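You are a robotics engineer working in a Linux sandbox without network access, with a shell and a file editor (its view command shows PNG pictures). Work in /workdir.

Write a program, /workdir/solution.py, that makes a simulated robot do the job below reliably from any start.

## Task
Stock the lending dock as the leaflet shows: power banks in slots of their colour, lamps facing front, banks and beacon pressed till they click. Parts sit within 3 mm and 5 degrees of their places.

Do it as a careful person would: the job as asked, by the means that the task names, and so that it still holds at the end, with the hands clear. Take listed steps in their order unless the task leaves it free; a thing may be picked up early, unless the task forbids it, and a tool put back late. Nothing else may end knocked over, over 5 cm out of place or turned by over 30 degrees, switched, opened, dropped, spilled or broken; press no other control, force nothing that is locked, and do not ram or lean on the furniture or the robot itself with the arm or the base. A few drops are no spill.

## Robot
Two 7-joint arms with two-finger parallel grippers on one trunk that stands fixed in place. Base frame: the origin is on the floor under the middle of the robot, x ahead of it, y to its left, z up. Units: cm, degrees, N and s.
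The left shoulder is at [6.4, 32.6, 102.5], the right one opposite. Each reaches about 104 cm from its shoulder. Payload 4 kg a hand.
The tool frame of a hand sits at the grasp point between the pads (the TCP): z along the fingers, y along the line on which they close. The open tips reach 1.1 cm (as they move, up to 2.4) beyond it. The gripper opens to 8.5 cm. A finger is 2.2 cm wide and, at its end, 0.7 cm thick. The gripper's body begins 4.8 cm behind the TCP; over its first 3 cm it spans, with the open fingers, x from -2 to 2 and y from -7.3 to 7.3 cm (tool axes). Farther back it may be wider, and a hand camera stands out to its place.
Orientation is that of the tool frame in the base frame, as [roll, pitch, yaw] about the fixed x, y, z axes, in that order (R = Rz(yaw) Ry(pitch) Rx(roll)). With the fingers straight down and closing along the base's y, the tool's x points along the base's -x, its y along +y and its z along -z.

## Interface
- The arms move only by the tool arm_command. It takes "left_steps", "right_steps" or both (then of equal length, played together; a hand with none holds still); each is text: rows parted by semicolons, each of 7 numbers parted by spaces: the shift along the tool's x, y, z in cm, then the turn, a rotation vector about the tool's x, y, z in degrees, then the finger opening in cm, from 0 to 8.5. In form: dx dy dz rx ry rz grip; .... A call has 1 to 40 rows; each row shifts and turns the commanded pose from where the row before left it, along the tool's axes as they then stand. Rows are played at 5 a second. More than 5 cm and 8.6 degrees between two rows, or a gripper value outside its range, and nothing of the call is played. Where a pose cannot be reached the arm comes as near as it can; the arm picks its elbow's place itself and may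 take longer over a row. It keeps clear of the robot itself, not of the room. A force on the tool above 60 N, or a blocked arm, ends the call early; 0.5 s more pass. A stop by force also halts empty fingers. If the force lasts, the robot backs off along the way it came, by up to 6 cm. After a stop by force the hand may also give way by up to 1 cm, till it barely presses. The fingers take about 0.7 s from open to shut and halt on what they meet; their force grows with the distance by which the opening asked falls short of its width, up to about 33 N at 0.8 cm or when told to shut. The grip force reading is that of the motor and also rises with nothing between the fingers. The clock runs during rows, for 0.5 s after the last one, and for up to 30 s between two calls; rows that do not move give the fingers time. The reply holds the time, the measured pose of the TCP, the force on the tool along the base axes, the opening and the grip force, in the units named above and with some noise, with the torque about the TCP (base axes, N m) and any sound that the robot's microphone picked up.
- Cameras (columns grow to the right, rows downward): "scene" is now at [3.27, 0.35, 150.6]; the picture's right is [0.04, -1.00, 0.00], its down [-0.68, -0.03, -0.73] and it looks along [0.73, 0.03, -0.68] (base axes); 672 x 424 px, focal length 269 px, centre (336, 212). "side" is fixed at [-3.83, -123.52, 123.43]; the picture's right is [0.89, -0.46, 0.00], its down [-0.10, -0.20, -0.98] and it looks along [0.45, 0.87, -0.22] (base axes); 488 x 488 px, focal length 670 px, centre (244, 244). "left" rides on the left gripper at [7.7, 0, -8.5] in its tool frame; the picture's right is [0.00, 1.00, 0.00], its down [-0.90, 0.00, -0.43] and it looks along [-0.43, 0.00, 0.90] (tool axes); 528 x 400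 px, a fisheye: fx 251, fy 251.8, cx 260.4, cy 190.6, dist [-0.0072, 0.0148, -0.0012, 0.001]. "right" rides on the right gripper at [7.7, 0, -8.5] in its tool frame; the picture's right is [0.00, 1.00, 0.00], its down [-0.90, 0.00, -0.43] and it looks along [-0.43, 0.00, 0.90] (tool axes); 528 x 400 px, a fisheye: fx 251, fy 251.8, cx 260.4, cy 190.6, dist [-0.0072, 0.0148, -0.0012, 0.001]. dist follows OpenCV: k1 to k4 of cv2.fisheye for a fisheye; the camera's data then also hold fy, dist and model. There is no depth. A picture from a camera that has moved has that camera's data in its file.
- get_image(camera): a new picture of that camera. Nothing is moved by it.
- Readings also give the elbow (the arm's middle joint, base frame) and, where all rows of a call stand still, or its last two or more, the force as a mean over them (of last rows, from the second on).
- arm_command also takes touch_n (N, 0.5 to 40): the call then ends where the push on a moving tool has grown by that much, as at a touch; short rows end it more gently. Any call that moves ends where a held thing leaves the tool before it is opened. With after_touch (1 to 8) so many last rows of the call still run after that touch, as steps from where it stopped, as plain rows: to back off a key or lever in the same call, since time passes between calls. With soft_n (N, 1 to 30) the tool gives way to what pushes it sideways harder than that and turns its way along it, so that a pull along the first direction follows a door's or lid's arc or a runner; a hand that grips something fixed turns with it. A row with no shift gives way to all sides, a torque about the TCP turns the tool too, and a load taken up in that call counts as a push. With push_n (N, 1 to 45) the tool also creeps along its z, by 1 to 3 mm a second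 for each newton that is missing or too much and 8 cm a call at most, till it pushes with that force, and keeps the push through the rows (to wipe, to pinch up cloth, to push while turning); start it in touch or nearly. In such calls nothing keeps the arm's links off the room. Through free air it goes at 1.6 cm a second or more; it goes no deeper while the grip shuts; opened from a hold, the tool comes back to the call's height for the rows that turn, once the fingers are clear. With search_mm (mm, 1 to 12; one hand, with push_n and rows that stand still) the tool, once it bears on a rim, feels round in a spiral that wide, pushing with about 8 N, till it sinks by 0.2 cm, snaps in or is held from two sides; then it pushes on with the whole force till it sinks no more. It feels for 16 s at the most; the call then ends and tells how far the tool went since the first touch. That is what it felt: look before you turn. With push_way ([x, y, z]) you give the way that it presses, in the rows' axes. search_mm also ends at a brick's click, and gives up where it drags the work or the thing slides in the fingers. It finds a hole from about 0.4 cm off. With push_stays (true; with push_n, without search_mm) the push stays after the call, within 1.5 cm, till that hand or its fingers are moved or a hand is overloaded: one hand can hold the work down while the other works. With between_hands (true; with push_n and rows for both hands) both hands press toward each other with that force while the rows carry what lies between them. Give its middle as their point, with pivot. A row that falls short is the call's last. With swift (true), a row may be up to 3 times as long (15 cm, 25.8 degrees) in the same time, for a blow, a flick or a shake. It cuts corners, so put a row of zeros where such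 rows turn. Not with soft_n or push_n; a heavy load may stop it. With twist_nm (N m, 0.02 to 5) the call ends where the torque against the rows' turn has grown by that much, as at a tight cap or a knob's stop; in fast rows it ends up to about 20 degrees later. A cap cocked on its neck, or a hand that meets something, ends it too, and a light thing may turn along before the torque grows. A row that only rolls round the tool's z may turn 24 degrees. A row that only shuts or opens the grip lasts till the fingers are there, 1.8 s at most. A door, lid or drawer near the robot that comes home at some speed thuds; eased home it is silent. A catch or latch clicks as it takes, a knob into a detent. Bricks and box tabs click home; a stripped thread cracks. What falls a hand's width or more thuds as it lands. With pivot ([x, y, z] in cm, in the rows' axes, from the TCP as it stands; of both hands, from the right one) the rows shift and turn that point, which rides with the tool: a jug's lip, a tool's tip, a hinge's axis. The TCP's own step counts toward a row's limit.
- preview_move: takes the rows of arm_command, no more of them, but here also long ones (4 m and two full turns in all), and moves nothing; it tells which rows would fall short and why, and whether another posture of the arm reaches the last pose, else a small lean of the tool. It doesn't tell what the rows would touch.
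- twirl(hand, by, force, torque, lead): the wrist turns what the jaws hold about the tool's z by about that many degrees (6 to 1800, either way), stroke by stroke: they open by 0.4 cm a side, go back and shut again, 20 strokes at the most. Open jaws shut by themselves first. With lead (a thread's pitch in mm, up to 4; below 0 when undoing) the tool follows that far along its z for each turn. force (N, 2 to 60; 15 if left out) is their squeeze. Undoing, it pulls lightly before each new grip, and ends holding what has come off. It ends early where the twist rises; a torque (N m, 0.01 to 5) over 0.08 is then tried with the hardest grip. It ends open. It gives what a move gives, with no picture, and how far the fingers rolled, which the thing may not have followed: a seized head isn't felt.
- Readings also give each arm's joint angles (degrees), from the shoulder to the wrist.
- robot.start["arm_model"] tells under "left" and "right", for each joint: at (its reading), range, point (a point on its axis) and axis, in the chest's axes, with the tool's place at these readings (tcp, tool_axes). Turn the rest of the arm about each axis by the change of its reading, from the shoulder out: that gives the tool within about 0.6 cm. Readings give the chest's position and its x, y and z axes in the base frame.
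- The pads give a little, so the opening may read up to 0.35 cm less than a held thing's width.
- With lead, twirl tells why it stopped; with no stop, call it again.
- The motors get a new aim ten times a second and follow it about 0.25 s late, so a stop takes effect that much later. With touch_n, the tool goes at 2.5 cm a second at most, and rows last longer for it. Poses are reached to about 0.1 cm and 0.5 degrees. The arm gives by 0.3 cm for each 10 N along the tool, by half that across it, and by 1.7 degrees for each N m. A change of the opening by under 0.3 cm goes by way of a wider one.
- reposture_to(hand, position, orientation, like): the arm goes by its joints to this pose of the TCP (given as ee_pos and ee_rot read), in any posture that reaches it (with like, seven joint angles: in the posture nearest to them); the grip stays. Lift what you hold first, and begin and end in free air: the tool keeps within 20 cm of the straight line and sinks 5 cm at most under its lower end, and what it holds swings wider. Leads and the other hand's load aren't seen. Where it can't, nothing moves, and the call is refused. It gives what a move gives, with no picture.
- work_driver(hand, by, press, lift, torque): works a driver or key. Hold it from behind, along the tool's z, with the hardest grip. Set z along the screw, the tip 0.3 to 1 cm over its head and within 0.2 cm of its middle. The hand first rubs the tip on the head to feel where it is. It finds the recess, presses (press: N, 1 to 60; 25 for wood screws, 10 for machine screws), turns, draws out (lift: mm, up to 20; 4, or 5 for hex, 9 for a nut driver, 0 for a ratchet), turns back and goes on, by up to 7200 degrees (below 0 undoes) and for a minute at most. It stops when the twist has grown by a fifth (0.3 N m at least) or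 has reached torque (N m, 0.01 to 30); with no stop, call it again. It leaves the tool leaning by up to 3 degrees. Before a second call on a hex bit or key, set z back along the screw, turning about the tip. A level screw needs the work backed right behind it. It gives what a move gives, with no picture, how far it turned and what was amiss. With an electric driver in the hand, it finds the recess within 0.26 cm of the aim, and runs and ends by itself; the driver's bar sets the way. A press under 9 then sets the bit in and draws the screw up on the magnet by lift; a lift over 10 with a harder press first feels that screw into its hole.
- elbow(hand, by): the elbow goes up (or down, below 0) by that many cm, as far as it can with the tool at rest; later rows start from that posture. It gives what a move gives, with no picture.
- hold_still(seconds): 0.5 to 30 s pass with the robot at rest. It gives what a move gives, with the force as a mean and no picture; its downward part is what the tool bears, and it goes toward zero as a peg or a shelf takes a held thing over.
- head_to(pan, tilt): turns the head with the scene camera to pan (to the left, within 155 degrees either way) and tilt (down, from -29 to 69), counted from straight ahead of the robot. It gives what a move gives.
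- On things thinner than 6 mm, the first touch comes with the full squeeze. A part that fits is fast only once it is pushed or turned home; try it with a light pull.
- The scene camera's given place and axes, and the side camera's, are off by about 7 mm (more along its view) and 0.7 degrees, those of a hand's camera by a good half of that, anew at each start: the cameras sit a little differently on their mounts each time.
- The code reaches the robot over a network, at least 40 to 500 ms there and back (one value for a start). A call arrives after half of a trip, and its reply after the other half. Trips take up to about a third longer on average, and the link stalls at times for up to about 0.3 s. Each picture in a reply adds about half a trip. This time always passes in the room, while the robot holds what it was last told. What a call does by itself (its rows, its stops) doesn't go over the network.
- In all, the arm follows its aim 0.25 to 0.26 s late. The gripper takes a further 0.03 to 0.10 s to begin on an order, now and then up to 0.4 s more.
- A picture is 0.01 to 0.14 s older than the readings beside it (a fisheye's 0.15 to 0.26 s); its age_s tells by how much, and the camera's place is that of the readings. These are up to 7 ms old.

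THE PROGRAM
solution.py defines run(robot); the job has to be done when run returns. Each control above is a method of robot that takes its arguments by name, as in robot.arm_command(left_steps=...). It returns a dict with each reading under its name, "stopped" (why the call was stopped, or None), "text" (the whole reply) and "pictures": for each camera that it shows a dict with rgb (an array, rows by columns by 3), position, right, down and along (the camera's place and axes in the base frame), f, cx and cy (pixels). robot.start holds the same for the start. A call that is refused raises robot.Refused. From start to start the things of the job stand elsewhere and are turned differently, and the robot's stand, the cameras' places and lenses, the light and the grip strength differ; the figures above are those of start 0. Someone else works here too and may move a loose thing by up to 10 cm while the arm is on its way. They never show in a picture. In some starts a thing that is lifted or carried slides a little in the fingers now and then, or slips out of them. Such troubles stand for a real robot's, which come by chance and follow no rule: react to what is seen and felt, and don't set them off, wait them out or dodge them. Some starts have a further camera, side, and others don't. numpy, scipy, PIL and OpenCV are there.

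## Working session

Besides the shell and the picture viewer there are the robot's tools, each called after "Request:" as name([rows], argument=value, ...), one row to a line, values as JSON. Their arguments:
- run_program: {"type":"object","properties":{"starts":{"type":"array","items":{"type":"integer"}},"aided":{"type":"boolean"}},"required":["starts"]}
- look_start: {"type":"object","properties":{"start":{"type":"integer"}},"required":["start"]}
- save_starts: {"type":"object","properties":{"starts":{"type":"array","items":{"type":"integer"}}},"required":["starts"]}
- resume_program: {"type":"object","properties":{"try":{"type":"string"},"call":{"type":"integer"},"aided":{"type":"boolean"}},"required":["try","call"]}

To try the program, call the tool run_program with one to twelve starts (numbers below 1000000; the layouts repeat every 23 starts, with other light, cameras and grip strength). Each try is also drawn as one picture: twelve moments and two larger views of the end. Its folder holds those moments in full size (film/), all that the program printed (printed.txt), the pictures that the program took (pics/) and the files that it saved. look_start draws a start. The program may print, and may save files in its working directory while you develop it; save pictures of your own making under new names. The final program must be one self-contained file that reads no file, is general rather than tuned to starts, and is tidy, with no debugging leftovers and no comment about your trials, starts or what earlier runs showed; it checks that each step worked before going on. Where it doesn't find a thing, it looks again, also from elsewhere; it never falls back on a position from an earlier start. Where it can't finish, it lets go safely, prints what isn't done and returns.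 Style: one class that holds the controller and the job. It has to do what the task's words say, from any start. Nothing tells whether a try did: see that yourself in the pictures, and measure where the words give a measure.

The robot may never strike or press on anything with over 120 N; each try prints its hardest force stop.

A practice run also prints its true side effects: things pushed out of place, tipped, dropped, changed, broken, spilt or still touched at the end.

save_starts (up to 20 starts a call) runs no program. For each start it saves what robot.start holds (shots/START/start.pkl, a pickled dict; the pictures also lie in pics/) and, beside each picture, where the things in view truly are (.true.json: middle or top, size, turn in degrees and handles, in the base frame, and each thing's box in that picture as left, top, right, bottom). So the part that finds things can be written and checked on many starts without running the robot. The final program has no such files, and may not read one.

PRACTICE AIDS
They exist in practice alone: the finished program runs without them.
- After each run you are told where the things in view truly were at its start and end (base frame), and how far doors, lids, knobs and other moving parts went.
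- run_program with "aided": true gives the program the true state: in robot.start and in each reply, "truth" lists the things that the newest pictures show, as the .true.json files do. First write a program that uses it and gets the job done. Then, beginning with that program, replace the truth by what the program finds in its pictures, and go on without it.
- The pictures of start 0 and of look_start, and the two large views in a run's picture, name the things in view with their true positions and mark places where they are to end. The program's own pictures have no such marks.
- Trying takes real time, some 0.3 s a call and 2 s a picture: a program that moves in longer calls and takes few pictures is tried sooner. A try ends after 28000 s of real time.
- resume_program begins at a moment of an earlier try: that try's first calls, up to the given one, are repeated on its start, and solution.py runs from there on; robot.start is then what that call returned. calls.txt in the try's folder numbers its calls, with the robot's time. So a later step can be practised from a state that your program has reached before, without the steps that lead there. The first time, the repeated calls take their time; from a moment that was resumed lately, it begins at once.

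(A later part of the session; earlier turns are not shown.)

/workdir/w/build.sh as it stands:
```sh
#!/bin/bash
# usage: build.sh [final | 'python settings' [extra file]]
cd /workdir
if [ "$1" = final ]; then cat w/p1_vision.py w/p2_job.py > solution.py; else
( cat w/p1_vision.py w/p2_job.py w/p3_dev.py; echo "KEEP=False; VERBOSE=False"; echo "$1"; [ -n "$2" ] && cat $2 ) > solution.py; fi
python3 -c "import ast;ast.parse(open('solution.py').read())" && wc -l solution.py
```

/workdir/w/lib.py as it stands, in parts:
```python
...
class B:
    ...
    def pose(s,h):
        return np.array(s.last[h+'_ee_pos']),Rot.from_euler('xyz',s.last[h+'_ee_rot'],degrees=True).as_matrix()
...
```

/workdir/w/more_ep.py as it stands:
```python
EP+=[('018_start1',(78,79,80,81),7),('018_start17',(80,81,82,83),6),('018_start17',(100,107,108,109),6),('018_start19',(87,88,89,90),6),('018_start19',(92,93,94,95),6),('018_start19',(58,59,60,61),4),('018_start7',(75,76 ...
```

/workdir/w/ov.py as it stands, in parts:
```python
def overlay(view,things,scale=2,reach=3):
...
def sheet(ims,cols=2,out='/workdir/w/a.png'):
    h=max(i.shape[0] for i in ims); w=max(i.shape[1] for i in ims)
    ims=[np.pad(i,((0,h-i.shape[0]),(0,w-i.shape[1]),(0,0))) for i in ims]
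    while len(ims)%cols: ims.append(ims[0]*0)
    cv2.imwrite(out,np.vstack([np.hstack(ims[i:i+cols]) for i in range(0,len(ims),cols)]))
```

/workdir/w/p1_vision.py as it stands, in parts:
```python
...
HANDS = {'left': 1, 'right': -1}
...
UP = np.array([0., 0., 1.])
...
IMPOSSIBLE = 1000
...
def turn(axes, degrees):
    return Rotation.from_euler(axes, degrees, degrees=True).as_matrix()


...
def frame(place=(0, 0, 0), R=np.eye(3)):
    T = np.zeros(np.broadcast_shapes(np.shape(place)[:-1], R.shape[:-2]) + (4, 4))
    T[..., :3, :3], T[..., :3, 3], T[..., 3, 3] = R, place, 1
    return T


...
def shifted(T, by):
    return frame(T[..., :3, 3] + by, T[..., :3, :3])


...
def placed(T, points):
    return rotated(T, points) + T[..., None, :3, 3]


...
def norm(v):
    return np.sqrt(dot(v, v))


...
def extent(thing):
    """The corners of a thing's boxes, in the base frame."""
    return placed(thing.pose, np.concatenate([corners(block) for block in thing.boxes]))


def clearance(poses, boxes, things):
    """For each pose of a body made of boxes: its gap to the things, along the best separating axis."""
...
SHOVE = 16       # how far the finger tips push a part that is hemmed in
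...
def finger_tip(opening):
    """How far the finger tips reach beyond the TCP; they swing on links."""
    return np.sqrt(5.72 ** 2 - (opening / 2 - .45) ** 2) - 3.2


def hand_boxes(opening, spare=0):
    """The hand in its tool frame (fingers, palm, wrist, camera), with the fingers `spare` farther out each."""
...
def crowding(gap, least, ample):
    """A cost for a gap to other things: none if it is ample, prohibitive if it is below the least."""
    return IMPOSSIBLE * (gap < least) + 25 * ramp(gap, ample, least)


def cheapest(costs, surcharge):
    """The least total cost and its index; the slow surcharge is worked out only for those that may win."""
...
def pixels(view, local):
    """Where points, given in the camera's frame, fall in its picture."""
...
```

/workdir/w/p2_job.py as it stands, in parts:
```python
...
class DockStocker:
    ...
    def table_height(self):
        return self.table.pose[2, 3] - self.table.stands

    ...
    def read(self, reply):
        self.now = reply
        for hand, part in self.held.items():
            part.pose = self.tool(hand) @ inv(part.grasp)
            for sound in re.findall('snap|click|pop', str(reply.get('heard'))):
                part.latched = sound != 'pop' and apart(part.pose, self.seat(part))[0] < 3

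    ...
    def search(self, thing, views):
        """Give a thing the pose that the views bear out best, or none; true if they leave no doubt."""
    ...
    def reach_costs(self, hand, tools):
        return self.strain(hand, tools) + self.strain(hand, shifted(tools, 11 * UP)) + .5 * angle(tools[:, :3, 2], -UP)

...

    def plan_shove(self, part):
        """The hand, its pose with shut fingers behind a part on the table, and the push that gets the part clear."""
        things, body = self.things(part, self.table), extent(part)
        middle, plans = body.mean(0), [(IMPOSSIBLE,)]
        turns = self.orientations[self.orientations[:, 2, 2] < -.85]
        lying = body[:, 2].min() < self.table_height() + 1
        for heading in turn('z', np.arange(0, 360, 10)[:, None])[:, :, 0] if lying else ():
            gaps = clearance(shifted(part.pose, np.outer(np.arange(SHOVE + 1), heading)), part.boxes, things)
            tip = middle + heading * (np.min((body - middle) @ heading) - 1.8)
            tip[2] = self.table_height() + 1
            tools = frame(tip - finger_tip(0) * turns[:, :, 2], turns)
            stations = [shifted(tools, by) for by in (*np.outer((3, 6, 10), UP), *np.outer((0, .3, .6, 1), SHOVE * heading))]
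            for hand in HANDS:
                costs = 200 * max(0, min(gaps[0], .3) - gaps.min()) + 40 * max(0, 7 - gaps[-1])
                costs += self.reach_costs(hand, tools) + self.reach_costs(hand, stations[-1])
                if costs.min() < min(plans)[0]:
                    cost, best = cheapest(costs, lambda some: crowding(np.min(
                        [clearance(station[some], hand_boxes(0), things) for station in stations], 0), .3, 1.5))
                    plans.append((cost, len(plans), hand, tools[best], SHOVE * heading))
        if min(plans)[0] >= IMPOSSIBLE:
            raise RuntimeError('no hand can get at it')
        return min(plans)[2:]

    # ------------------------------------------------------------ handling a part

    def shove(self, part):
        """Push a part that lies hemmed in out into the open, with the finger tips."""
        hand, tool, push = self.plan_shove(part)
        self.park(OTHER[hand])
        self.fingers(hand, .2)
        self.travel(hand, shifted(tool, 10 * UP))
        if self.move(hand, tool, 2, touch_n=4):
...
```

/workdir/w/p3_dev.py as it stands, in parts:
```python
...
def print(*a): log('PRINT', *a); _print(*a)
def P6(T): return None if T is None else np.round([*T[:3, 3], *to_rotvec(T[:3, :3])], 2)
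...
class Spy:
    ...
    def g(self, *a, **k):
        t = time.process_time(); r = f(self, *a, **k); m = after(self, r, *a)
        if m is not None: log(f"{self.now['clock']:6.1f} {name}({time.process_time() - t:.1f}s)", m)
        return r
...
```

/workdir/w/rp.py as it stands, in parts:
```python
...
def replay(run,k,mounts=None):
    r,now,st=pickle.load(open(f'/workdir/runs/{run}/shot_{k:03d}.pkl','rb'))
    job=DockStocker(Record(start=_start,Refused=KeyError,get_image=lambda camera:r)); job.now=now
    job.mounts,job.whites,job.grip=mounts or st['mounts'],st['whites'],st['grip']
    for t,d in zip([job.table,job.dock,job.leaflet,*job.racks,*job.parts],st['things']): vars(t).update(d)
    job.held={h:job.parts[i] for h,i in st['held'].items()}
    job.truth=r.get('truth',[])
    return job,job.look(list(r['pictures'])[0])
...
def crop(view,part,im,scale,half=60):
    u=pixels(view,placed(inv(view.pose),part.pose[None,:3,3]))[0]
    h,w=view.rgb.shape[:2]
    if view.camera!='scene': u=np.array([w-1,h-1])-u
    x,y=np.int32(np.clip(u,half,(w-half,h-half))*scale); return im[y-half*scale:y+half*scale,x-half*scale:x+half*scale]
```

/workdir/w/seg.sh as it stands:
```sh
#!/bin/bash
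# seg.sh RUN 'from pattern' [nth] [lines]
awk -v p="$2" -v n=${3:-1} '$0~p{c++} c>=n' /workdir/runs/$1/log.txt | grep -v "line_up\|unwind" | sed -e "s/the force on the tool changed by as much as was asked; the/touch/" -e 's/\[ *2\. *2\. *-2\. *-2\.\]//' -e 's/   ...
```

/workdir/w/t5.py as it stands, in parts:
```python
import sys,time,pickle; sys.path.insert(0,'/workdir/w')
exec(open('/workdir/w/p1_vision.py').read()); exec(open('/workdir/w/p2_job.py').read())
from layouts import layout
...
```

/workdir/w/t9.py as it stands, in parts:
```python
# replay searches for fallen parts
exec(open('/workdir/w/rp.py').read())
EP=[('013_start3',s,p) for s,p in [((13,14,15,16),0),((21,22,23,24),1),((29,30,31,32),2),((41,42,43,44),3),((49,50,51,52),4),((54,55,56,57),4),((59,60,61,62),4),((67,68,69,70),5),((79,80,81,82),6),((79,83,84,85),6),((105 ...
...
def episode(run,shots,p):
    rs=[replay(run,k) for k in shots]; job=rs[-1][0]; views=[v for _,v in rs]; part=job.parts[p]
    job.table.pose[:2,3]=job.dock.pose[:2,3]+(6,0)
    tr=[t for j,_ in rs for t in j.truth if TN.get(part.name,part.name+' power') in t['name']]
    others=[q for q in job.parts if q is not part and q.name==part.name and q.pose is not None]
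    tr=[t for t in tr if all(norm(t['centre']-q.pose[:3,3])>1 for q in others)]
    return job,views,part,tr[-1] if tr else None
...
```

```bash
cd /workdir; cat w/ov.py; cat > w/t6.py <<'E'
import sys; sys.argv=sys.argv[:1]; __name__='x'
exec(open('/workdir/w/t9.py').read())
job,views,part,t=episode(*EP[28]); job.search(part,views)
print(P6(part.pose),[P6(r.pose) for r in job.racks],P6(job.dock.pose))
things=job.things(part,job.table)
for th in things: print(th.name,clearance(part.pose[None],part.boxes,[th]).round(2),end='; ')
print()
for a in range(0,360,20):
    h=turn('z',a)[:,0]; g=clearance(shifted(part.pose, np.outer(np.arange(SHOVE + 1), h)), part.boxes, things); print(a,g[[0,1,2,4,8,16]].round(2),g.min().round(2))
im=np.hstack([np.uint8(np.clip(v.rgb*230,0,255))[::-1,::-1] for v in views[1:]])
cv2.imwrite('/workdir/w/a.png',im[...,::-1])
E
python3 w/t6.py
```

```text
def overlay(view,things,scale=2,reach=3):
    im=np.uint8(np.clip(cv2.resize(view.rgb,None,fx=scale,fy=scale,interpolation=cv2.INTER_CUBIC)*220,0,255))[...,::-1].copy()
    for t in things:
        for p in t.patches:
            if not p.crisp: continue
            L=inv(view.pose)@t.pose
            for u in pixels(view,placed(L,outline(p,L)[0])): cv2.circle(im,tuple(np.int32(np.rint((u+.5)*scale-.5).clip(-1e4,1e4))),1,(255,0,0),-1)
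            if hasattr(view,'depth'):
                for u in edges(p,t.patches,t.pose,view,reach)[1]: cv2.circle(im,tuple(np.int32(np.rint((u+.5)*scale-.5))),1,(0,255,0),-1)
    return im[::-1,::-1] if view.camera!='scene' else im
def sheet(ims,cols=2,out='/workdir/w/a.png'):
    h=max(i.shape[0] for i in ims); w=max(i.shape[1] for i in ims)
    ims=[np.pad(i,((0,h-i.shape[0]),(0,w-i.shape[1]),(0,0))) for i in ims]
    while len(ims)%cols: ims.append(ims[0]*0)
    cv2.imwrite(out,np.vstack([np.hstack(ims[i:i+cols]) for i in range(0,len(ims),cols)]))
[ 57.5  -17.77  75.17   0.77  93.15  -0.73] [array([ 57.27, -24.55,  75.58,   0.  ,   0.  , -14.7 ]), array([61.88, 29.56, 75.58,  0.  ,  0.  , 19.34])] [60.55 -0.1  77.53 -0.   -0.   -0.15]
dock [3.4]; leaflet [24.]; rack [0.28]; rack [37.65]; teal [5.54]; red [13.5]; yellow [21.53]; yellow [5.5]; teal [13.55]; red [21.41]; sign [43.24]; 
0 [0.28 0.53 0.78 1.29 2.31 3.36] 0.28
20 [0.28 0.85 1.41 2.03 0.65 0.79] -0.73
40 [ 0.28  1.09  1.91  0.83 -1.75 -1.79] -2.46
60 [ 0.28  1.24  1.67 -0.06 -2.46 -2.46] -2.46
80 [ 0.28  1.27  1.43 -0.54 -2.46 -2.46] -2.46
100 [ 0.28  1.18  1.44 -0.53 -2.46 -2.46] -2.46
120 [ 0.28  0.99  1.68 -0.05 -2.46 -0.24] -2.46
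140 [ 0.28  0.7   1.13  0.84 -1.69  4.01] -1.69
160 [0.28 0.37 0.46 0.65 0.74 3.36] 0.28
180 [ 0.28  0.02 -0.23 -0.74 -1.75  2.48] -2.05
200 [ 0.28 -0.29 -0.86 -2.   -2.51  0.16] -2.51
220 [ 0.28 -0.54 -1.36 -2.51 -2.51 -0.23] -2.51
240 [ 0.28 -0.69 -1.65 -2.51 -2.51  2.15] -2.51
260 [ 0.28 -0.72 -1.72 -2.51 -2.51  2.66] -2.51
280 [ 0.28 -0.63 -1.54 -2.51 -2.51  1.25] -2.51
300 [ 0.28 -0.43 -1.15 -2.51 -2.51 -1.7 ] -2.51
320 [ 0.28 -0.15 -0.58 -1.43 -2.51 -1.29] -2.51
340 [ 0.28  0.18  0.09 -0.09 -0.46  0.22] -0.92
```

View /workdir/w/a.png

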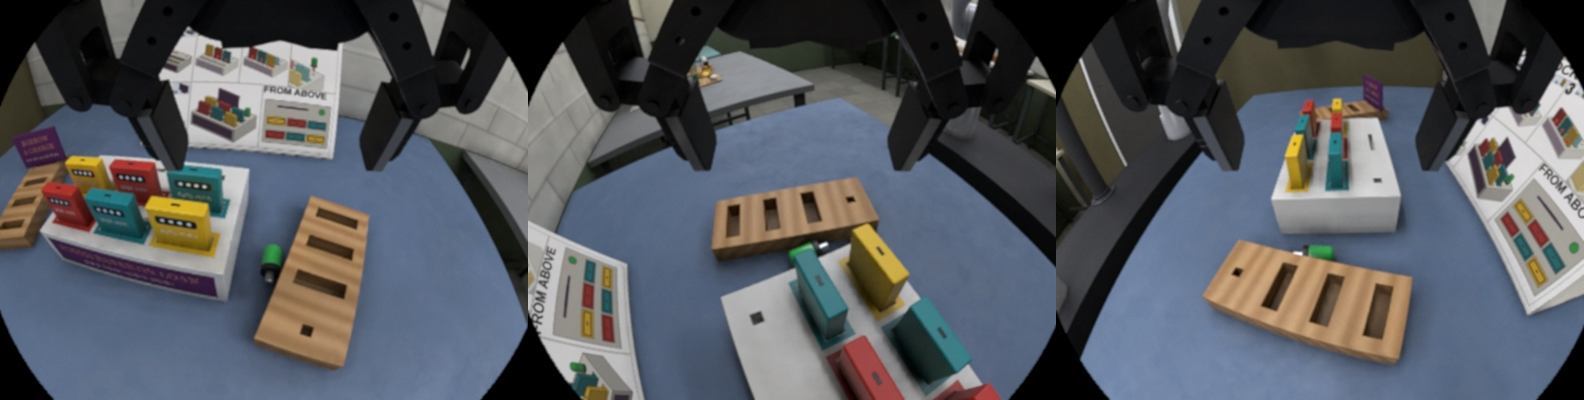

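```bash
cd /workdir; python3 - <<'E'
p='w/p2_job.py'; s=open(p).read()
old=s[s.index("    def plan_shove("):s.index("    # ------------------------------------------------------------ handling a part")]
new='''    def plan_shove(self, part):
        """The hand, its pose with shut fingers behind a part on the table, and the push that gets the part clear."""
        things, body = self.things(part, self.table), extent(part)
        middle, plans = body.mean(0), [(IMPOSSIBLE,)]
        turns = self.orientations[self.orientations[:, 2, 2] < -.85]
        headings = range(0, 360, 10) if body[:, 2].min() < self.table_height() + 1 else ()
        for aside, heading in itertools.product((0, -1, 1), headings):
            ahead, left, _ = turn('z', heading).T
            gaps = clearance(shifted(part.pose, np.outer(np.arange(SHOVE + 1), ahead)), part.boxes, things)
            rubbing = max(0, min(gaps[0], .3) - gaps.min())
            tip = middle + aside * left + (np.min((body - middle) @ ahead) - 1.8) * ahead
            tools = frame(np.append(tip[:2], self.table_height() + 1) - finger_tip(0) * turns[:, :, 2], turns)
            stations = [shifted(tools, up * UP + along * SHOVE * ahead)
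                        for up, along in ((10, 0), (6, 0), (3, 0), (0, 0), (0, .3), (0, .6), (0, 1))]
            for hand in HANDS if rubbing < 1 else ():
                costs = self.reach_costs(hand, tools) + self.reach_costs(hand, stations[-1])
                costs += 200 * rubbing + 40 * max(0, 7 - gaps[-1]) + 40 * abs(aside)
                if costs.min() < min(plans)[0]:
                    cost, best = cheapest(costs, lambda some: crowding(np.min(
                        [clearance(station[some], hand_boxes(0), things) for station in stations], 0), .2, 1.5))
                    plans.append((cost, len(plans), hand, tools[best], SHOVE * ahead))
        if min(plans)[0] >= IMPOSSIBLE:
            raise RuntimeError('no hand can get at it')
        return min(plans)[2:]

'''
s=s.replace(old,new); open(p,'w').write(s)
E
timeout 550 python3 w/t9.py "[27,28,29]" 2>&1 | cut -c1-260
cat > w/t6.py <<'E'
exec(open('/workdir/w/rp.py').read())
import json
ims=[]
for run in ('016_start108','016_start111'):
    try: job,_=replay(run,12)
    except Exception as e: print(run,e); continue
    part=job.parts[7]
    for k in range(2,12):
        j,v=replay(run,k); side=(inv(part.pose)@v.pose)[:3,3]
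        u=pixels(v,placed(inv(v.pose),part.pose[None,:3,3]))[0]
        if norm(side)<42 and 40<u[0]<490 and 40<u[1]<360:
            im=crop(v,part,overlay(v,[],3),3,55).copy(); cv2.putText(im,f'{run[-3:]} {k} x={side[0]:.0f}',(5,20),0,.6,(255,255,255),2); ims.append(im)
sheet(ims[:10],5)
for f in sorted(glob.glob('/workdir/shots/*/pics/*scene.true.json')):
    t=json.load(open(f)); t=t if isinstance(t,list) else t.get('things',t)
    print([round(x['yaw']) for x in t if 'sign' in x['name']],end=' ')
E
python3 w/t6.py; ls runs | tail -32 | tr '\n' ' '
```

```text
27 teal head 2.8 plan 5s 2s err [ 0.07  0.02 -0.07] tilt 90/90 SHOVE left from [69.32 23.36 77.47] z [ 0.02  0.07 -1.  ] push [-15.76   2.78   0.  ] part at [61.57 24.92 74.73] 1s
28 beacon head 6.8 plan 11s 2s err [ 0.1  -0.07 -0.13] tilt 93/92 SHOVE right from [ 53.02 -16.83  77.48] z [-0.02  0.03 -1.  ] push [16.  0.  0.] part at [ 57.5  -17.77  75.17] 4s
29 beacon head 3.3 plan 12s 2s err [ 0.17 -0.1  -0.11] tilt 96/92 SHOVE right from [ 62.47 -18.81  77.48] z [-0.02  0.03 -1.  ] push [-15.04   5.47   0.  ] part at [ 57.57 -17.8   75.19] 5s
013_start9 014_start0 015_start102 015_start103 015_start104 015_start105 015_start107 015_start108 015_start109 015_start111 015_start114 015_start116 015_start118 015_start119 016_start102 016_start103 016_start107 016_start108 016_start109 016_start111 016_start114 016_start116 016_start118 016_start119 017_start0 017_start5 018_start1 018_start13 018_start17 018_start19 018_start4 018_start7 Traceback (most recent call last):
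  File "/workdir/w/t6.py", line 13, in <module>
    sheet(ims[:10],5)
    ~~~~~^^^^^^^^^^^^
  File "<string>", line 12, in sheet
ValueError: max() iterable argument is empty
```

View /workdir/w/a.png

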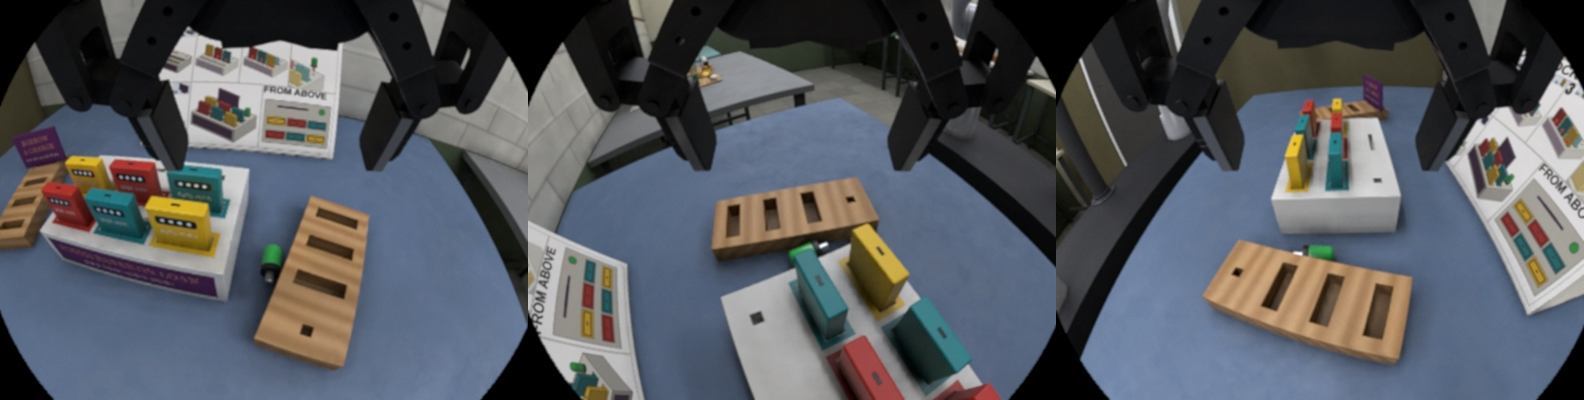

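```bash
cd /workdir; cat > w/t6.py <<'E'
exec(open('/workdir/w/rp.py').read())
import json
ims=[]
for run in ('018_start1','018_start7','018_start19'):
    job,_=replay(run,12); part=job.parts[7]
    for k in range(2,12):
        j,v=replay(run,k); side=(inv(part.pose)@v.pose)[:3,3]
        u=pixels(v,placed(inv(v.pose),part.pose[None,:3,3]))[0]
        if norm(side)<50 and 20<u[0]<510 and 20<u[1]<380 and abs(side[0])>6:
            im=crop(v,part,overlay(v,[],3),3,50).copy(); cv2.putText(im,f'{run[4:]} {k} x={side[0]:.0f}',(5,20),0,.6,(255,255,255),2); ims.append((side[0],im))
ims=[i for _,i in sorted(ims,key=lambda a:a[0])]; print(len(ims))
sheet(ims[:5]+ims[-5:],5)
for f in sorted(glob.glob('/workdir/shots/*/pics/*scene*.true.json')):
    t=json.load(open(f)); t=t if isinstance(t,list) else t.get('things',t)
    print([round(x['yaw']) for x in t if 'sign' in x['name']],end=' ')
E
python3 w/t6.py
```

```text
13
[-97] [-108] [-99] [-90] [-98] [-91] [-121] [-105] [-93] [-88] [-76] [-106] [-66] [-65] [-63] [-63] [-98] [-112] [-67] [-64] [-71] [-57] [-107] 
```

View /workdir/w/a.png

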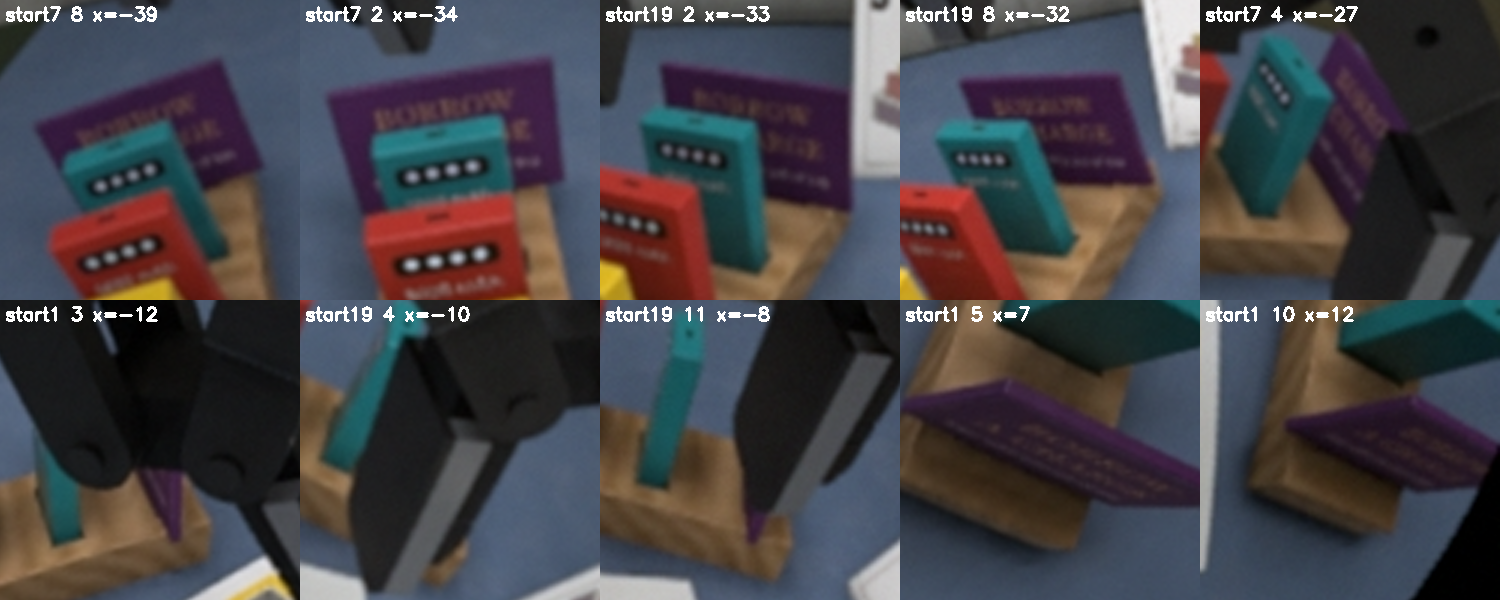

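```bash
cd /workdir; du -sh runs; df -h . | tail -1; w/build.sh "KEEP=True; VERBOSE=False"; grep -c DROPPING solution.py
```

```text
2.6G	runs
/dev/vda        252G  4.0G   78G   5% /
1295 solution.py
0
```

Request:
run_program(starts=[200,201,202,203,204,205,206,207,208,209])

```text
start 200: the program ran to its end; ended at 511 s after 244 calls; force stops 0; side effects: none; picture: runs/019_start200/film.png
truly, at the start (base frame, cm): dock sign middle [73.6, 22.1, 80.3], turned -93.0 degrees; red power bank middle [66.8, -28.5, 80.2], turned -61.0 degrees; teal power bank middle [67.7, 22.4, 80.2], turned -93.0 degrees; yellow power bank middle [56.3, 23.1, 80.2], turned 87.0 degrees; yellow power bank middle [71.8, -25.8, 80.2], turned -61.0 degrees; red power bank middle [62.0, 22.8, 80.2], turned -93.0 degrees; teal power bank middle [61.8, -31.2, 80.2], turned 119.0 degrees; ready beacon middle [56.6, -34.1, 78.5], turned -61.0 degrees; returns rack middle [64.8, 22.6, 75.6], turned -93.0 degrees; lending dock middle [60.5, -5.0, 77.5], turned -90.0 degrees; returns rack middle [64.3, -29.9, 75.6], turned -61.0 degrees
truly, at the end (base frame, cm): dock sign middle [66.5, -3.0, 84.2], turned -90.0 degrees; red power bank middle [60.7, -5.0, 80.8], turned -90.0 degrees; teal power bank middle [55.3, -5.0, 80.8], turned -90.0 degrees; yellow power bank middle [60.7, 3.0, 80.8], turned -90.0 degrees; yellow power bank middle [55.3, -13.0, 80.8], turned -91.0 degrees; red power bank middle [55.3, 3.0, 80.8], turned -90.0 degrees; teal power bank middle [60.7, -13.0, 80.8], turned -90.0 degrees; ready beacon middle [66.3, -14.5, 82.3], turned -91.0 degrees; returns rack middle [64.3, -29.9, 75.6], turned -61.0 degrees; returns rack middle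 [64.8, 22.6, 75.6], turned -93.0 degrees
The dock is stocked.

start 201: the program ran to its end; ended at 465 s after 238 calls; force stops 0; side effects: none; picture: runs/019_start201/film.png
truly, at the start (base frame, cm): dock sign middle [60.0, 34.2, 80.3], turned -88.0 degrees; red power bank middle [71.2, -16.7, 80.2], turned -96.0 degrees; teal power bank middle [54.1, 34.0, 80.2], turned -88.0 degrees; yellow power bank middle [42.7, 33.6, 80.2], turned 92.0 degrees; yellow power bank middle [76.8, -17.3, 80.2], turned -96.0 degrees; red power bank middle [48.4, 33.8, 80.2], turned -88.0 degrees; teal power bank middle [65.6, -16.1, 80.2], turned 84.0 degrees; ready beacon middle [59.6, -15.5, 78.5], turned -96.0 degrees; returns rack middle [51.2, 33.9, 75.6], turned -88.0 degrees; lending dock middle [60.5, 10.0, 77.5], turned -90.0 degrees
truly, at the end (base frame, cm): dock sign middle [66.5, 11.9, 84.2], turned -90.0 degrees; red power bank middle [60.7, 10.0, 80.8], turned -90.0 degrees; teal power bank middle [55.3, 10.0, 80.8], turned -90.0 degrees; yellow power bank middle [60.7, 18.0, 80.8], turned -90.0 degrees; yellow power bank middle [55.3, 2.0, 80.8], turned -90.0 degrees; red power bank middle [55.3, 18.0, 80.8], turned -90.0 degrees; teal power bank middle [60.7, 2.0, 80.8], turned -90.0 degrees; ready beacon middle [66.3, 0.5, 82.3], turned -89.0 degrees; returns rack middle [51.2, 33.9, 75.6], turned -88.0 degrees
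The dock is stocked.

start 202: the program ran to its end; ended at 609 s after 263 calls; force stops 0; side effects: none; picture: runs/019_start202/film.png
truly, at the start (base frame, cm): dock sign middle [74.9, 35.2, 80.3], turned -76.0 degrees; red power bank middle [66.2, -10.6, 80.2], turned -94.0 degrees; teal power bank middle [69.2, 33.8, 80.2], turned -76.0 degrees; yellow power bank middle [58.1, 31.0, 80.2], turned 104.0 degrees; yellow power bank middle [71.8, -11.0, 80.2], turned -94.0 degrees; red power bank middle [63.7, 32.4, 80.2], turned -76.0 degrees; teal power bank middle [60.6, -10.2, 80.2], turned 86.0 degrees; ready beacon middle [54.6, -9.7, 78.5], turned -94.0 degrees; returns rack middle [66.4, 33.1, 75.6], turned -76.0 degrees; lending dock middle [70.5, 10.0, 77.5], turned -90.0 degrees; returns rack middle [63.4, -10.4, 75.6], turned -94.0 degrees
truly, at the end (base frame, cm): dock sign middle [76.3, 12.0, 84.2], turned -90.0 degrees; red power bank middle [70.7, 10.0, 80.8], turned -90.0 degrees; teal power bank middle [65.3, 10.0, 80.8], turned -90.0 degrees; yellow power bank middle [70.7, 18.0, 80.8], turned -90.0 degrees; yellow power bank middle [65.3, 2.0, 80.8], turned -90.0 degrees; red power bank middle [65.3, 18.0, 80.8], turned -90.0 degrees; teal power bank middle [70.7, 2.0, 80.8], turned -90.0 degrees; ready beacon middle [76.3, 0.5, 82.3], turned -89.0 degrees; returns rack middle [66.4, 33.1, 75.6], turned -76.0 degrees
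sign: it is not to be seen in its seat
The dock is stocked.

start 203: the program ran to its end; ended at 469 s after 257 calls; force stops 0; side effects: none; picture: runs/019_start203/film.png
truly, at the start (base frame, cm): dock sign middle [77.0, 30.9, 80.3], turned -106.0 degrees; red power bank middle [63.6, -18.8, 80.2], turned -81.0 degrees; teal power bank middle [71.3, 32.5, 80.2], turned -106.0 degrees; yellow power bank middle [60.4, 35.6, 80.2], turned 74.0 degrees; yellow power bank middle [69.1, -17.9, 80.2], turned -81.0 degrees; red power bank middle [65.8, 34.0, 80.2], turned -106.0 degrees; teal power bank middle [57.9, -19.6, 80.2], turned 99.0 degrees; ready beacon middle [52.0, -20.6, 78.5], turned -81.0 degrees; returns rack middle [60.7, -19.2, 75.6], turned -81.0 degrees; lending dock middle [60.5, 5.0, 77.5], turned -90.0 degrees; returns rack middle [68.5, 33.3, 75.6], turned -106.0 degrees
truly, at the end (base frame, cm): dock sign middle [66.5, 7.0, 84.2], turned -90.0 degrees; red power bank middle [60.7, 5.0, 80.8], turned -90.0 degrees; teal power bank middle [55.3, 5.0, 80.8], turned -90.0 degrees; yellow power bank middle [60.7, 13.0, 80.8], turned -90.0 degrees; yellow power bank middle [55.3, -3.0, 80.8], turned -90.0 degrees; red power bank middle [55.3, 13.0, 80.8], turned -90.0 degrees; teal power bank middle [60.7, -3.0, 80.8], turned -90.0 degrees; ready beacon middle [66.3, -4.5, 82.3], turned -89.0 degrees; returns rack middle [68.5, 33.3, 75.6], turned -106.0 degrees; returns rack middle [60.7, -19.2, 75.6], turned -81.0 degrees
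The dock is stocked.

start 204: the program ran to its end; ended at 518 s after 260 calls; force stops 0; side effects: none; picture: runs/019_start204/film.png
truly, at the start (base frame, cm): dock sign middle [69.3, 18.1, 80.3], turned -65.0 degrees; red power bank middle [62.2, -30.9, 80.2], turned -93.0 degrees; teal power bank middle [64.0, 15.6, 80.2], turned -65.0 degrees; yellow power bank middle [53.7, 10.7, 80.2], turned 115.0 degrees; yellow power bank middle [67.8, -31.1, 80.2], turned -93.0 degrees; red power bank middle [58.8, 13.2, 80.2], turned -65.0 degrees; teal power bank middle [56.5, -30.6, 80.2], turned 87.0 degrees; ready beacon middle [50.5, -30.3, 78.5], turned -93.0 degrees; returns rack middle [61.4, 14.4, 75.6], turned -65.0 degrees; lending dock middle [55.5, -10.0, 77.5], turned -90.0 degrees; returns rack middle [59.3, -30.7, 75.6], turned -93.0 degrees
truly, at the end (base frame, cm): dock sign middle [61.5, -8.1, 84.2], turned -90.0 degrees; red power bank middle [55.7, -10.0, 80.8], turned -90.0 degrees; teal power bank middle [50.3, -10.0, 80.8], turned -90.0 degrees; yellow power bank middle [55.7, -2.0, 80.8], turned -90.0 degrees; yellow power bank middle [50.3, -18.0, 80.8], turned -90.0 degrees; red power bank middle [50.3, -2.0, 80.8], turned -90.0 degrees; teal power bank middle [55.7, -18.0, 80.8], turned -90.0 degrees; ready beacon middle [61.3, -19.5, 82.3], turned -92.0 degrees; returns rack middle [59.3, -30.7, 75.6], turned -93.0 degrees; lending dock middle [55.5, -10.0, 77.5], turned -90.0 degrees; returns rack middle [61.4, 14.4, 75.6], turned -65.0 degrees
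The dock is stocked.

start 205: the program ran to its end; ended at 471 s after 248 calls; force stops 0; side effects: none; picture: runs/019_start205/film.png
truly, at the start (base frame, cm): dock sign middle [71.5, 20.2, 80.3], turned -63.0 degrees; red power bank middle [71.5, -35.7, 80.2], turned -60.0 degrees; teal power bank middle [66.3, 17.5, 80.2], turned -63.0 degrees; yellow power bank middle [56.1, 12.3, 80.2], turned 117.0 degrees; yellow power bank middle [76.3, -32.9, 80.2], turned -60.0 degrees; red power bank middle [61.2, 14.9, 80.2], turned -63.0 degrees; teal power bank middle [66.6, -38.6, 80.2], turned 120.0 degrees; ready beacon middle [61.4, -41.6, 78.5], turned -60.0 degrees
truly, at the end (base frame, cm): dock sign middle [76.5, -8.0, 84.2], turned -90.0 degrees; red power bank middle [70.7, -10.0, 80.8], turned -90.0 degrees; teal power bank middle [65.3, -10.0, 80.8], turned -90.0 degrees; yellow power bank middle [70.7, -2.0, 80.8], turned -90.0 degrees; yellow power bank middle [65.3, -18.0, 80.8], turned -90.0 degrees; red power bank middle [65.3, -2.0, 80.8], turned -90.0 degrees; teal power bank middle [70.7, -18.0, 80.8], turned -90.0 degrees; ready beacon middle [76.3, -19.5, 82.3], turned -90.0 degrees; returns rack middle [69.0, -37.2, 75.6], turned -60.0 degrees; returns rack middle [63.7, 16.1, 75.6], turned -63.0 degrees
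The dock is stocked.

start 206: the program ran to its end; ended at 474 s after 248 calls; force stops 0; side effects: none; picture: runs/019_start206/film.png
truly, at the start (base frame, cm): dock sign middle [70.7, 35.6, 80.3], turned -63.0 degrees; red power bank middle [56.6, -25.4, 80.2], turned -127.0 degrees; teal power bank middle [65.5, 33.0, 80.2], turned -63.0 degrees; yellow power bank middle [55.3, 27.9, 80.2], turned 117.0 degrees; yellow power bank middle [61.1, -28.9, 80.2], turned -127.0 degrees; red power bank middle [60.4, 30.4, 80.2], turned -63.0 degrees; teal power bank middle [52.1, -22.0, 80.2], turned 53.0 degrees; ready beacon middle [47.4, -18.3, 78.5], turned -127.0 degrees; returns rack middle [54.3, -23.7, 75.6], turned -127.0 degrees; lending dock middle [55.5, 5.0, 77.5], turned -90.0 degrees; returns rack middle [62.9, 31.7, 75.6], turned -63.0 degrees
truly, at the end (base frame, cm): dock sign middle [61.5, 7.0, 84.2], turned -90.0 degrees; red power bank middle [55.7, 5.0, 80.8], turned -90.0 degrees; teal power bank middle [50.3, 5.0, 80.8], turned -90.0 degrees; yellow power bank middle [55.7, 13.0, 80.8], turned -90.0 degrees; yellow power bank middle [50.3, -3.0, 80.8], turned -90.0 degrees; red power bank middle [50.3, 13.0, 80.8], turned -90.0 degrees; teal power bank middle [55.7, -3.0, 80.8], turned -90.0 degrees; ready beacon middle [61.3, -4.5, 82.3], turned -90.0 degrees; returns rack middle [54.3, -23.7, 75.6], turned -127.0 degrees; returns rack middle [62.9, 31.7, 75.6], turned -63.0 degrees
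The dock is stocked.

start 207: the program ran to its end; ended at 607 s after 287 calls; force stops 0; side effects: none; picture: runs/019_start207/film.png
truly, at the start (base frame, cm): dock sign middle [72.3, 32.5, 80.3], turned -97.0 degrees; red power bank middle [72.2, -20.8, 80.2], turned -83.0 degrees; teal power bank middle [66.5, 33.2, 80.2], turned -97.0 degrees; yellow power bank middle [55.1, 34.6, 80.2], turned 83.0 degrees; yellow power bank middle [77.8, -20.1, 80.2], turned -83.0 degrees; red power bank middle [60.8, 33.9, 80.2], turned -97.0 degrees; teal power bank middle [66.5, -21.5, 80.2], turned 97.0 degrees; ready beacon middle [60.6, -22.2, 78.5], turned -83.0 degrees; returns rack middle [63.6, 33.6, 75.6], turned -97.0 degrees; returns rack middle [69.3, -21.1, 75.6], turned -83.0 degrees; lending dock middle [65.5, 5.0, 77.5], turned -90.0 degrees
truly, at the end (base frame, cm): dock sign middle [71.5, 7.0, 84.2], turned -90.0 degrees; red power bank middle [65.7, 5.0, 80.8], turned -90.0 degrees; teal power bank middle [60.3, 5.0, 80.8], turned -90.0 degrees; yellow power bank middle [65.7, 13.0, 80.8], turned -90.0 degrees; yellow power bank middle [60.3, -3.0, 80.8], turned -90.0 degrees; red power bank middle [60.3, 13.0, 80.8], turned -90.0 degrees; teal power bank middle [65.7, -3.0, 80.8], turned -90.0 degrees; ready beacon middle [71.3, -4.5, 82.3], turned -84.0 degrees; returns rack middle [63.6, 33.6, 75.6], turned -97.0 degrees; returns rack middle [69.3, -21.1, 75.6], turned -83.0 degrees
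sign: it is not to be seen in its seat
The dock is stocked.

start 208: the program ran to its end; ended at 511 s after 260 calls; force stops 0; side effects: none; picture: runs/019_start208/film.png
truly, at the start (base frame, cm): dock sign middle [64.6, 16.1, 80.3], turned -108.0 degrees; red power bank middle [57.7, -36.4, 80.2], turned -96.0 degrees; teal power bank middle [59.0, 17.9, 80.2], turned -108.0 degrees; yellow power bank middle [48.1, 21.4, 80.2], turned 72.0 degrees; yellow power bank middle [63.3, -37.0, 80.2], turned -96.0 degrees; red power bank middle [53.5, 19.7, 80.2], turned -108.0 degrees; teal power bank middle [52.0, -35.8, 80.2], turned 84.0 degrees; ready beacon middle [46.1, -35.2, 78.5], turned -96.0 degrees; returns rack middle [54.8, -36.1, 75.6], turned -96.0 degrees; returns rack middle [56.2, 18.8, 75.6], turned -108.0 degrees; lending dock middle [60.5, -10.0, 77.5], turned -90.0 degrees; leaflet middle [89.3, -2.5, 87.3], turned -108.0 degrees
truly, at the end (base frame, cm): dock sign middle [66.5, -7.9, 84.2], turned -90.0 degrees; red power bank middle [60.7, -10.0, 80.8], turned -90.0 degrees; teal power bank middle [55.3, -10.0, 80.8], turned -90.0 degrees; yellow power bank middle [60.7, -2.0, 80.8], turned -90.0 degrees; yellow power bank middle [55.3, -18.0, 80.8], turned -90.0 degrees; red power bank middle [55.3, -2.0, 80.8], turned -90.0 degrees; teal power bank middle [60.7, -18.0, 80.8], turned -90.0 degrees; ready beacon middle [66.3, -19.5, 82.3], turned -91.0 degrees; returns rack middle [54.8, -36.1, 75.6], turned -96.0 degrees; returns rack middle [56.2, 18.8, 75.6], turned -108.0 degrees
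The dock is stocked.

start 209: the program ran to its end; ended at 462 s after 232 calls; force stops 0; side effects: none; picture: runs/019_start209/film.png
truly, at the start (base frame, cm): dock sign middle [77.1, 35.6, 80.3], turned -66.0 degrees; red power bank middle [65.2, -20.3, 80.2], turned -86.0 degrees; teal power bank middle [71.7, 33.2, 80.2], turned -66.0 degrees; yellow power bank middle [61.3, 28.6, 80.2], turned 114.0 degrees; yellow power bank middle [70.8, -19.9, 80.2], turned -86.0 degrees; red power bank middle [66.5, 30.9, 80.2], turned -66.0 degrees; teal power bank middle [59.5, -20.6, 80.2], turned 94.0 degrees; ready beacon middle [53.5, -21.0, 78.5], turned -86.0 degrees; returns rack middle [69.0, 32.0, 75.6], turned -66.0 degrees; returns rack middle [62.3, -20.4, 75.6], turned -86.0 degrees
truly, at the end (base frame, cm): dock sign middle [76.5, 7.0, 84.2], turned -90.0 degrees; red power bank middle [70.7, 5.0, 80.8], turned -90.0 degrees; teal power bank middle [65.3, 5.0, 80.8], turned -90.0 degrees; yellow power bank middle [70.7, 13.0, 80.8], turned -90.0 degrees; yellow power bank middle [65.3, -3.0, 80.8], turned -90.0 degrees; red power bank middle [65.3, 13.0, 80.8], turned -90.0 degrees; teal power bank middle [70.7, -3.0, 80.8], turned -91.0 degrees; ready beacon middle [76.3, -4.5, 82.3], turned -89.0 degrees; returns rack middle [69.1, 32.0, 75.6], turned -66.0 degrees; returns rack middle [62.3, -20.4, 75.6], turned -86.0 degrees
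The dock is stocked.
```

```bash
cd /workdir; python3 w/brief.py 019_ | cut -c1-170 | head -70; echo; w/seg.sh 019_start207 'plan_pick.*beacon' 1 26 170
```

```text
== 019_start200
[12]  129.7 confirm(0.0s) teal True 0.58 [ 6. 1. -2. -2.]
[17]  202.7 unwind(0.0s) right [-16.1, 9.8, -2.1, 96.9, 0.4, 73.5, -76.3]
[25]  319.9 measure_hold(0.2s) 1 views slid 0.55 share 0.88 G [ 0.05 -0.04 4.56] [17. 1. -2. -3.]
[35]  ! 206 430.9 right ['the right tool went since the first touch: [-0.12, -0.07, -1.33]', 'heard: snap', 'stopped in row 2 (right hand): it sank and bears again, or is
[41]  493.4 confirm(0.1s) sign True 0.59 [ 2. 2. -2. -2.]
[41]  505.2 unwind(0.0s) left [-32.0, 10.9, -21.6, 96.5, 4.4, 73.6, 99.5]
[41] PRINT The dock is stocked.
[41] END 510.6 cpu 72.624637249
== 019_start201
[11]  84.4 search(10.2s) yellow [ 42.7 33.6 80.18 0.02 -0. -178.64] [17. 10. -2. -2.] [-0.65/0.18 0.84/0.78]
[11]  84.4 search(10.3s) yellow [ 76.91 -17.52 80.13 -0. 0. -5.55] [19. 2. -2. -2.] [-0.6/0.17 0.46/0.72]
[11]  84.4 search(10.4s) yellow [ 42.7 33.6 80.18 0.02 0. -178.66] [17. 10. -2. -2.] [-0.65/0.18 0.83/0.79]
[16]  ! 92 192.0 right ['the right tool went since the first touch: [-0.03, -0.08, -0.09]', 'heard: snap', 'stopped in row 2 (right hand): it sank and bears again, or is 
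[38]  439.2 measure_hold(1.5s) 2 views slid 0.14 share 0.63 G [-0. -0.13 3.9 ] [ 2. 2. -2. -2.]
[39]  465.0 unwind(0.0s) right [-15.4, 9.6, -1.5, 97.0, 0.3, 73.4, -76.0]
[39] PRINT The dock is stocked.
[39] END 465.0 cpu 101.260808161
== 019_start202
[28]  407.7 measure_hold(0.2s) 1 views slid 0.42 share 0.80 G [ 0.04 -0.04 4.44] [28. 3. -2. -3.]
[31]  442.9 unwind(0.0s) right [-15.9, 9.9, -1.7, 96.8, 0.1, 73.6, -76.0]
[35]  ! 211 495.4 left ['the left tool went since the first touch: [0.19, -0.03, -1.35]', 'heard: snap', 'stopped in row 2 (left hand): it sank and bears again, or is hel
[41]  561.9 confirm(0.1s) sign False 0.45 [ 2. 2. -2. -2.]
[41] PRINT sign: it is not to be seen in its seat
[41]  572.9 unwind(0.0s) left [-32.8, 11.0, -22.2, 96.4, 4.2, 73.6, 99.6]
[45] PRINT The dock is stocked.
[45] END 608.6 cpu 86.156503338
== 019_start203
[12]  121.4 confirm(0.0s) teal True 0.59 [ 6. 1. -2. -2.]
[25]  ! 158 303.6 left ['the left tool went since the first touch: [-0.08, 0.07, -5.37]', 'heard: snap', 'stopped in row 2 (left hand): it sank and bears again, or is hel
[34]  401.2 unwind(0.0s) right [-15.5, 9.7, -1.5, 97.0, 0.4, 73.4, -76.1]
[39]  468.6 unwind(0.0s) right [-15.8, 9.9, -1.9, 96.8, 0.3, 73.6, -76.2]
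[39] PRINT The dock is stocked.
[39] END 468.6 cpu 71.303623154
== 019_start204
[11]  86.4 search(10.4s) yellow [ 67.88 -31.25 80.17 -0. -0.01 -2.4 ] [24. 5. -2. -2.] [-0.66/0.21 0.58/0.75]
[12]  120.3 confirm(0.0s) teal True 0.55 [ 6. -2. -2. -2.]
[17]  197.8 unwind(0.0s) right [-15.0, 9.6, -0.9, 97.0, 0.2, 73.3, -76.0]
[19]  223.9 measure_hold(0.7s) 1 views slid 2.37 share 0.68 G [-0.25 0.08 6.38] [35. 12. -2. -2.]
[21]  231.9 measure_hold(1.2s) 2 views slid 0.04 share 0.61 G [-0.29 0.07 6.4 ] [57. 19. -3. -2.]
[21]  ! 114 250.2 left ['the left tool went since the first touch: [0.18, 0.05, -5.55]', 'heard: snap', 'stopped in row 2 (left hand): it sank and bears again, or is held
[24]  283.5 measure_hold(0.2s) 1 views slid 1.84 share 0.84 G [-0.01 0.1 5.86] [24. 7. -2. -2.]
[30]  PREVIEW left hand would fall short: row 21, 22, 23, 24, 25, 26, 27, 28, 29, 30 (row 21: joint 6, 7 at its end (1 is at the shoulder); short by 0.7 cm and 9.0 degree
[30]  366.6 unwind(0.0s) left [-33.8, 11.0, -24.0, 96.4, 4.9, 73.6, 99.1]
[42]  481.8 measure_hold(1.6s) 2 views slid 0.38 share 0.73 G [-0.01 -0.26 3.85] [ 2. 2. -2. -2.]
[42]  ! 249 494.8 left ['the left tool went since the first touch: [-0.18, 0.01, -1.66]', 'stopped in row 2 (left hand): it sank and bears again, or is held from two side
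[43]  PREVIEW left hand would fall short: row 23, 24, 25, 26, 27, 28, 29, 30 (row 23: joint 6, 7 at its end (1 is at the shoulder); short by 0.4 cm and 1.0 degrees; anoth
[43]  510.6 unwind(0.0s) left [-33.4, 10.9, -23.0, 96.6, 4.3, 73.3, 99.4]
[43] PRINT The dock is stocked.
[43] END 518.2 cpu 95.933068283
== 019_start205
[11]  91.5 search(10.5s) teal [66.28 17.53 80.17 0.01 -0.01 26.29] [19. 5. -2. -2.] [-0.74/0.17 0.59/0.77]
[11]  91.5 search(10.4s) teal [ 66.67 -38.69 80.06 0.03 -0.01 -149.69] [11. 3. -2. -2.] [-0.69/0.17 0.48/0.9]
[11]  91.5 search(10.7s) teal [ 66.69 -38.71 80.07 0.65 -0.99 -149.56] [12. 4. -2. -2.] [-0.69/0.17 0.5/0.9]
[33]  397.6 measure_hold(0.3s) 2 views slid 0.77 share 0.86 G [-0.65 0.04 1.26] [ 2. 2. -2. -2.]
[34]  420.4 unwind(0.0s) right [-15.2, 9.7, -0.9, 97.1, 0.1, 73.3, -75.5]
[39] PRINT The dock is stocked.
[39] END 471.0 cpu 104.107168225
== 019_start206
[11]  86.5 search(10.5s) red [60.38 30.46 80.21 -0.01 -0.01 25.9 ] [25. 5. -2. -2.] [-0.64/0.17 0.56/0.76]
[11]  86.5 search(10.0s) yellow [ 61.15 -28.93 80.22 -0. 0. -35.92] [20. 4. -2. -2.] [-0.72/0.19 0.41/0.79]
[13]  ! 66 152.2 right ['the right tool went since the first touch: [-0.14, -0.12, -5.41]', 'heard: snap', 'stopped in row 2 (right hand): it sank and bears again, or is 
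[22]  ! 136 275.1 right ['the right tool went since the first touch: [-0.14, -0.07, -5.37]', 'heard: snap', 'stopped in row 2 (right hand): it sank and bears again, or is
[39] PRINT The dock is stocked.
[39] END 474.3 cpu 96.691311547
== 019_start207
[11]  103.7 search(10.4s) yellow [ 55.08 34.61 80.19 -0.01 0. 173.43] [10. 4. -2. -2.] [-0.63/0.21 0.82/0.79]
[11]  103.7 search(10.6s) yellow [ 77.86 -20.2 80.1 0. 0. 7.78] [16. 4. -2. -2.] [-0.69/0.2 0.63/0.8]
[11]  103.7 search(9.8s) yellow [ 55.08 34.61 80.19 -0.01 0. 173.42] [10. 4. -2. -2.] [-0.63/0.21 0.82/0.8]
[22]  306.9 measure_hold(0.1s) 1 views slid 0.46 share 0.82 G [0.05 0.01 4.49] [29. 12. -2. -3.]

 448.2 plan_pick(0.9s) beacon right at [-0.06 0. 1.76] z [ 0.17 0. -0.98] cam [0.98 0. 0.17] w 2.5
[34r] 459.7 confirm(0.0s) beacon True 0.92 
[35r][36l][37r] 487.5 measure_hold(0.2s) 2 views slid 0.05 share 0.85 G [-0.05 0.03 1.72] 
 ! 232 493.9 right ['stopped in row 5 (right hand): touch '] [71.14, -4.49, 85.28] [-0.5, 0.2, -0.6] 2.38
 ! 233 496.8 right ['the right tool went since the first touch: [0.05, -0.05, -0.07]', 'heard: snap', 'stopped in row 2 (right hand): it sank and bears again, or is held 
 496.8 insert(0.0s) True click True off [-0.03 -0.06 0.17] F [0.6, 0.0, 0.7]
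[38r] 500.2 confirm(0.0s) beacon True 0.92 
 500.2 plan_pick(0.8s) sign left at [0. 0.46 1.13] z [ 0. -0.17 -0.98] cam [ 0. 0.98 -0.17] w 0.6
[39l] 515.4 confirm(0.1s) sign True 0.75 
[40l][41r][42l] 539.4 measure_hold(1.4s) 2 views slid 0.19 share 0.77 G [-0.01 0.42 1.31] 
 ! 264 553.4 left ['stopped in row 5 (left hand): touch c'] [71.5, 7.48, 85.55] [0.6, 0.5, 0.0] 0.59
 553.4 insert(0.0s) True click False off [0.04 0. 0.07] F [0.6, 0.5, 0.0]
[43l] 556.7 confirm(0.1s) sign False 0.49 
PRINT sign: it is not to be seen in its seat
[44s] 571.4 search(0.4s) sign [71.63 6.83 84. -0.12 -0.93 -2.93] [0.88/0.71 0.76/0.94]
[45l][46l][47l] 606.7 search(1.6s) sign [71.49 7.11 84.05 -0.01 0.02 -0.32] [0.92/0.94 0.77/0.88]
PRINT The dock is stocked.
END 606.7 cpu 101.206886764
```

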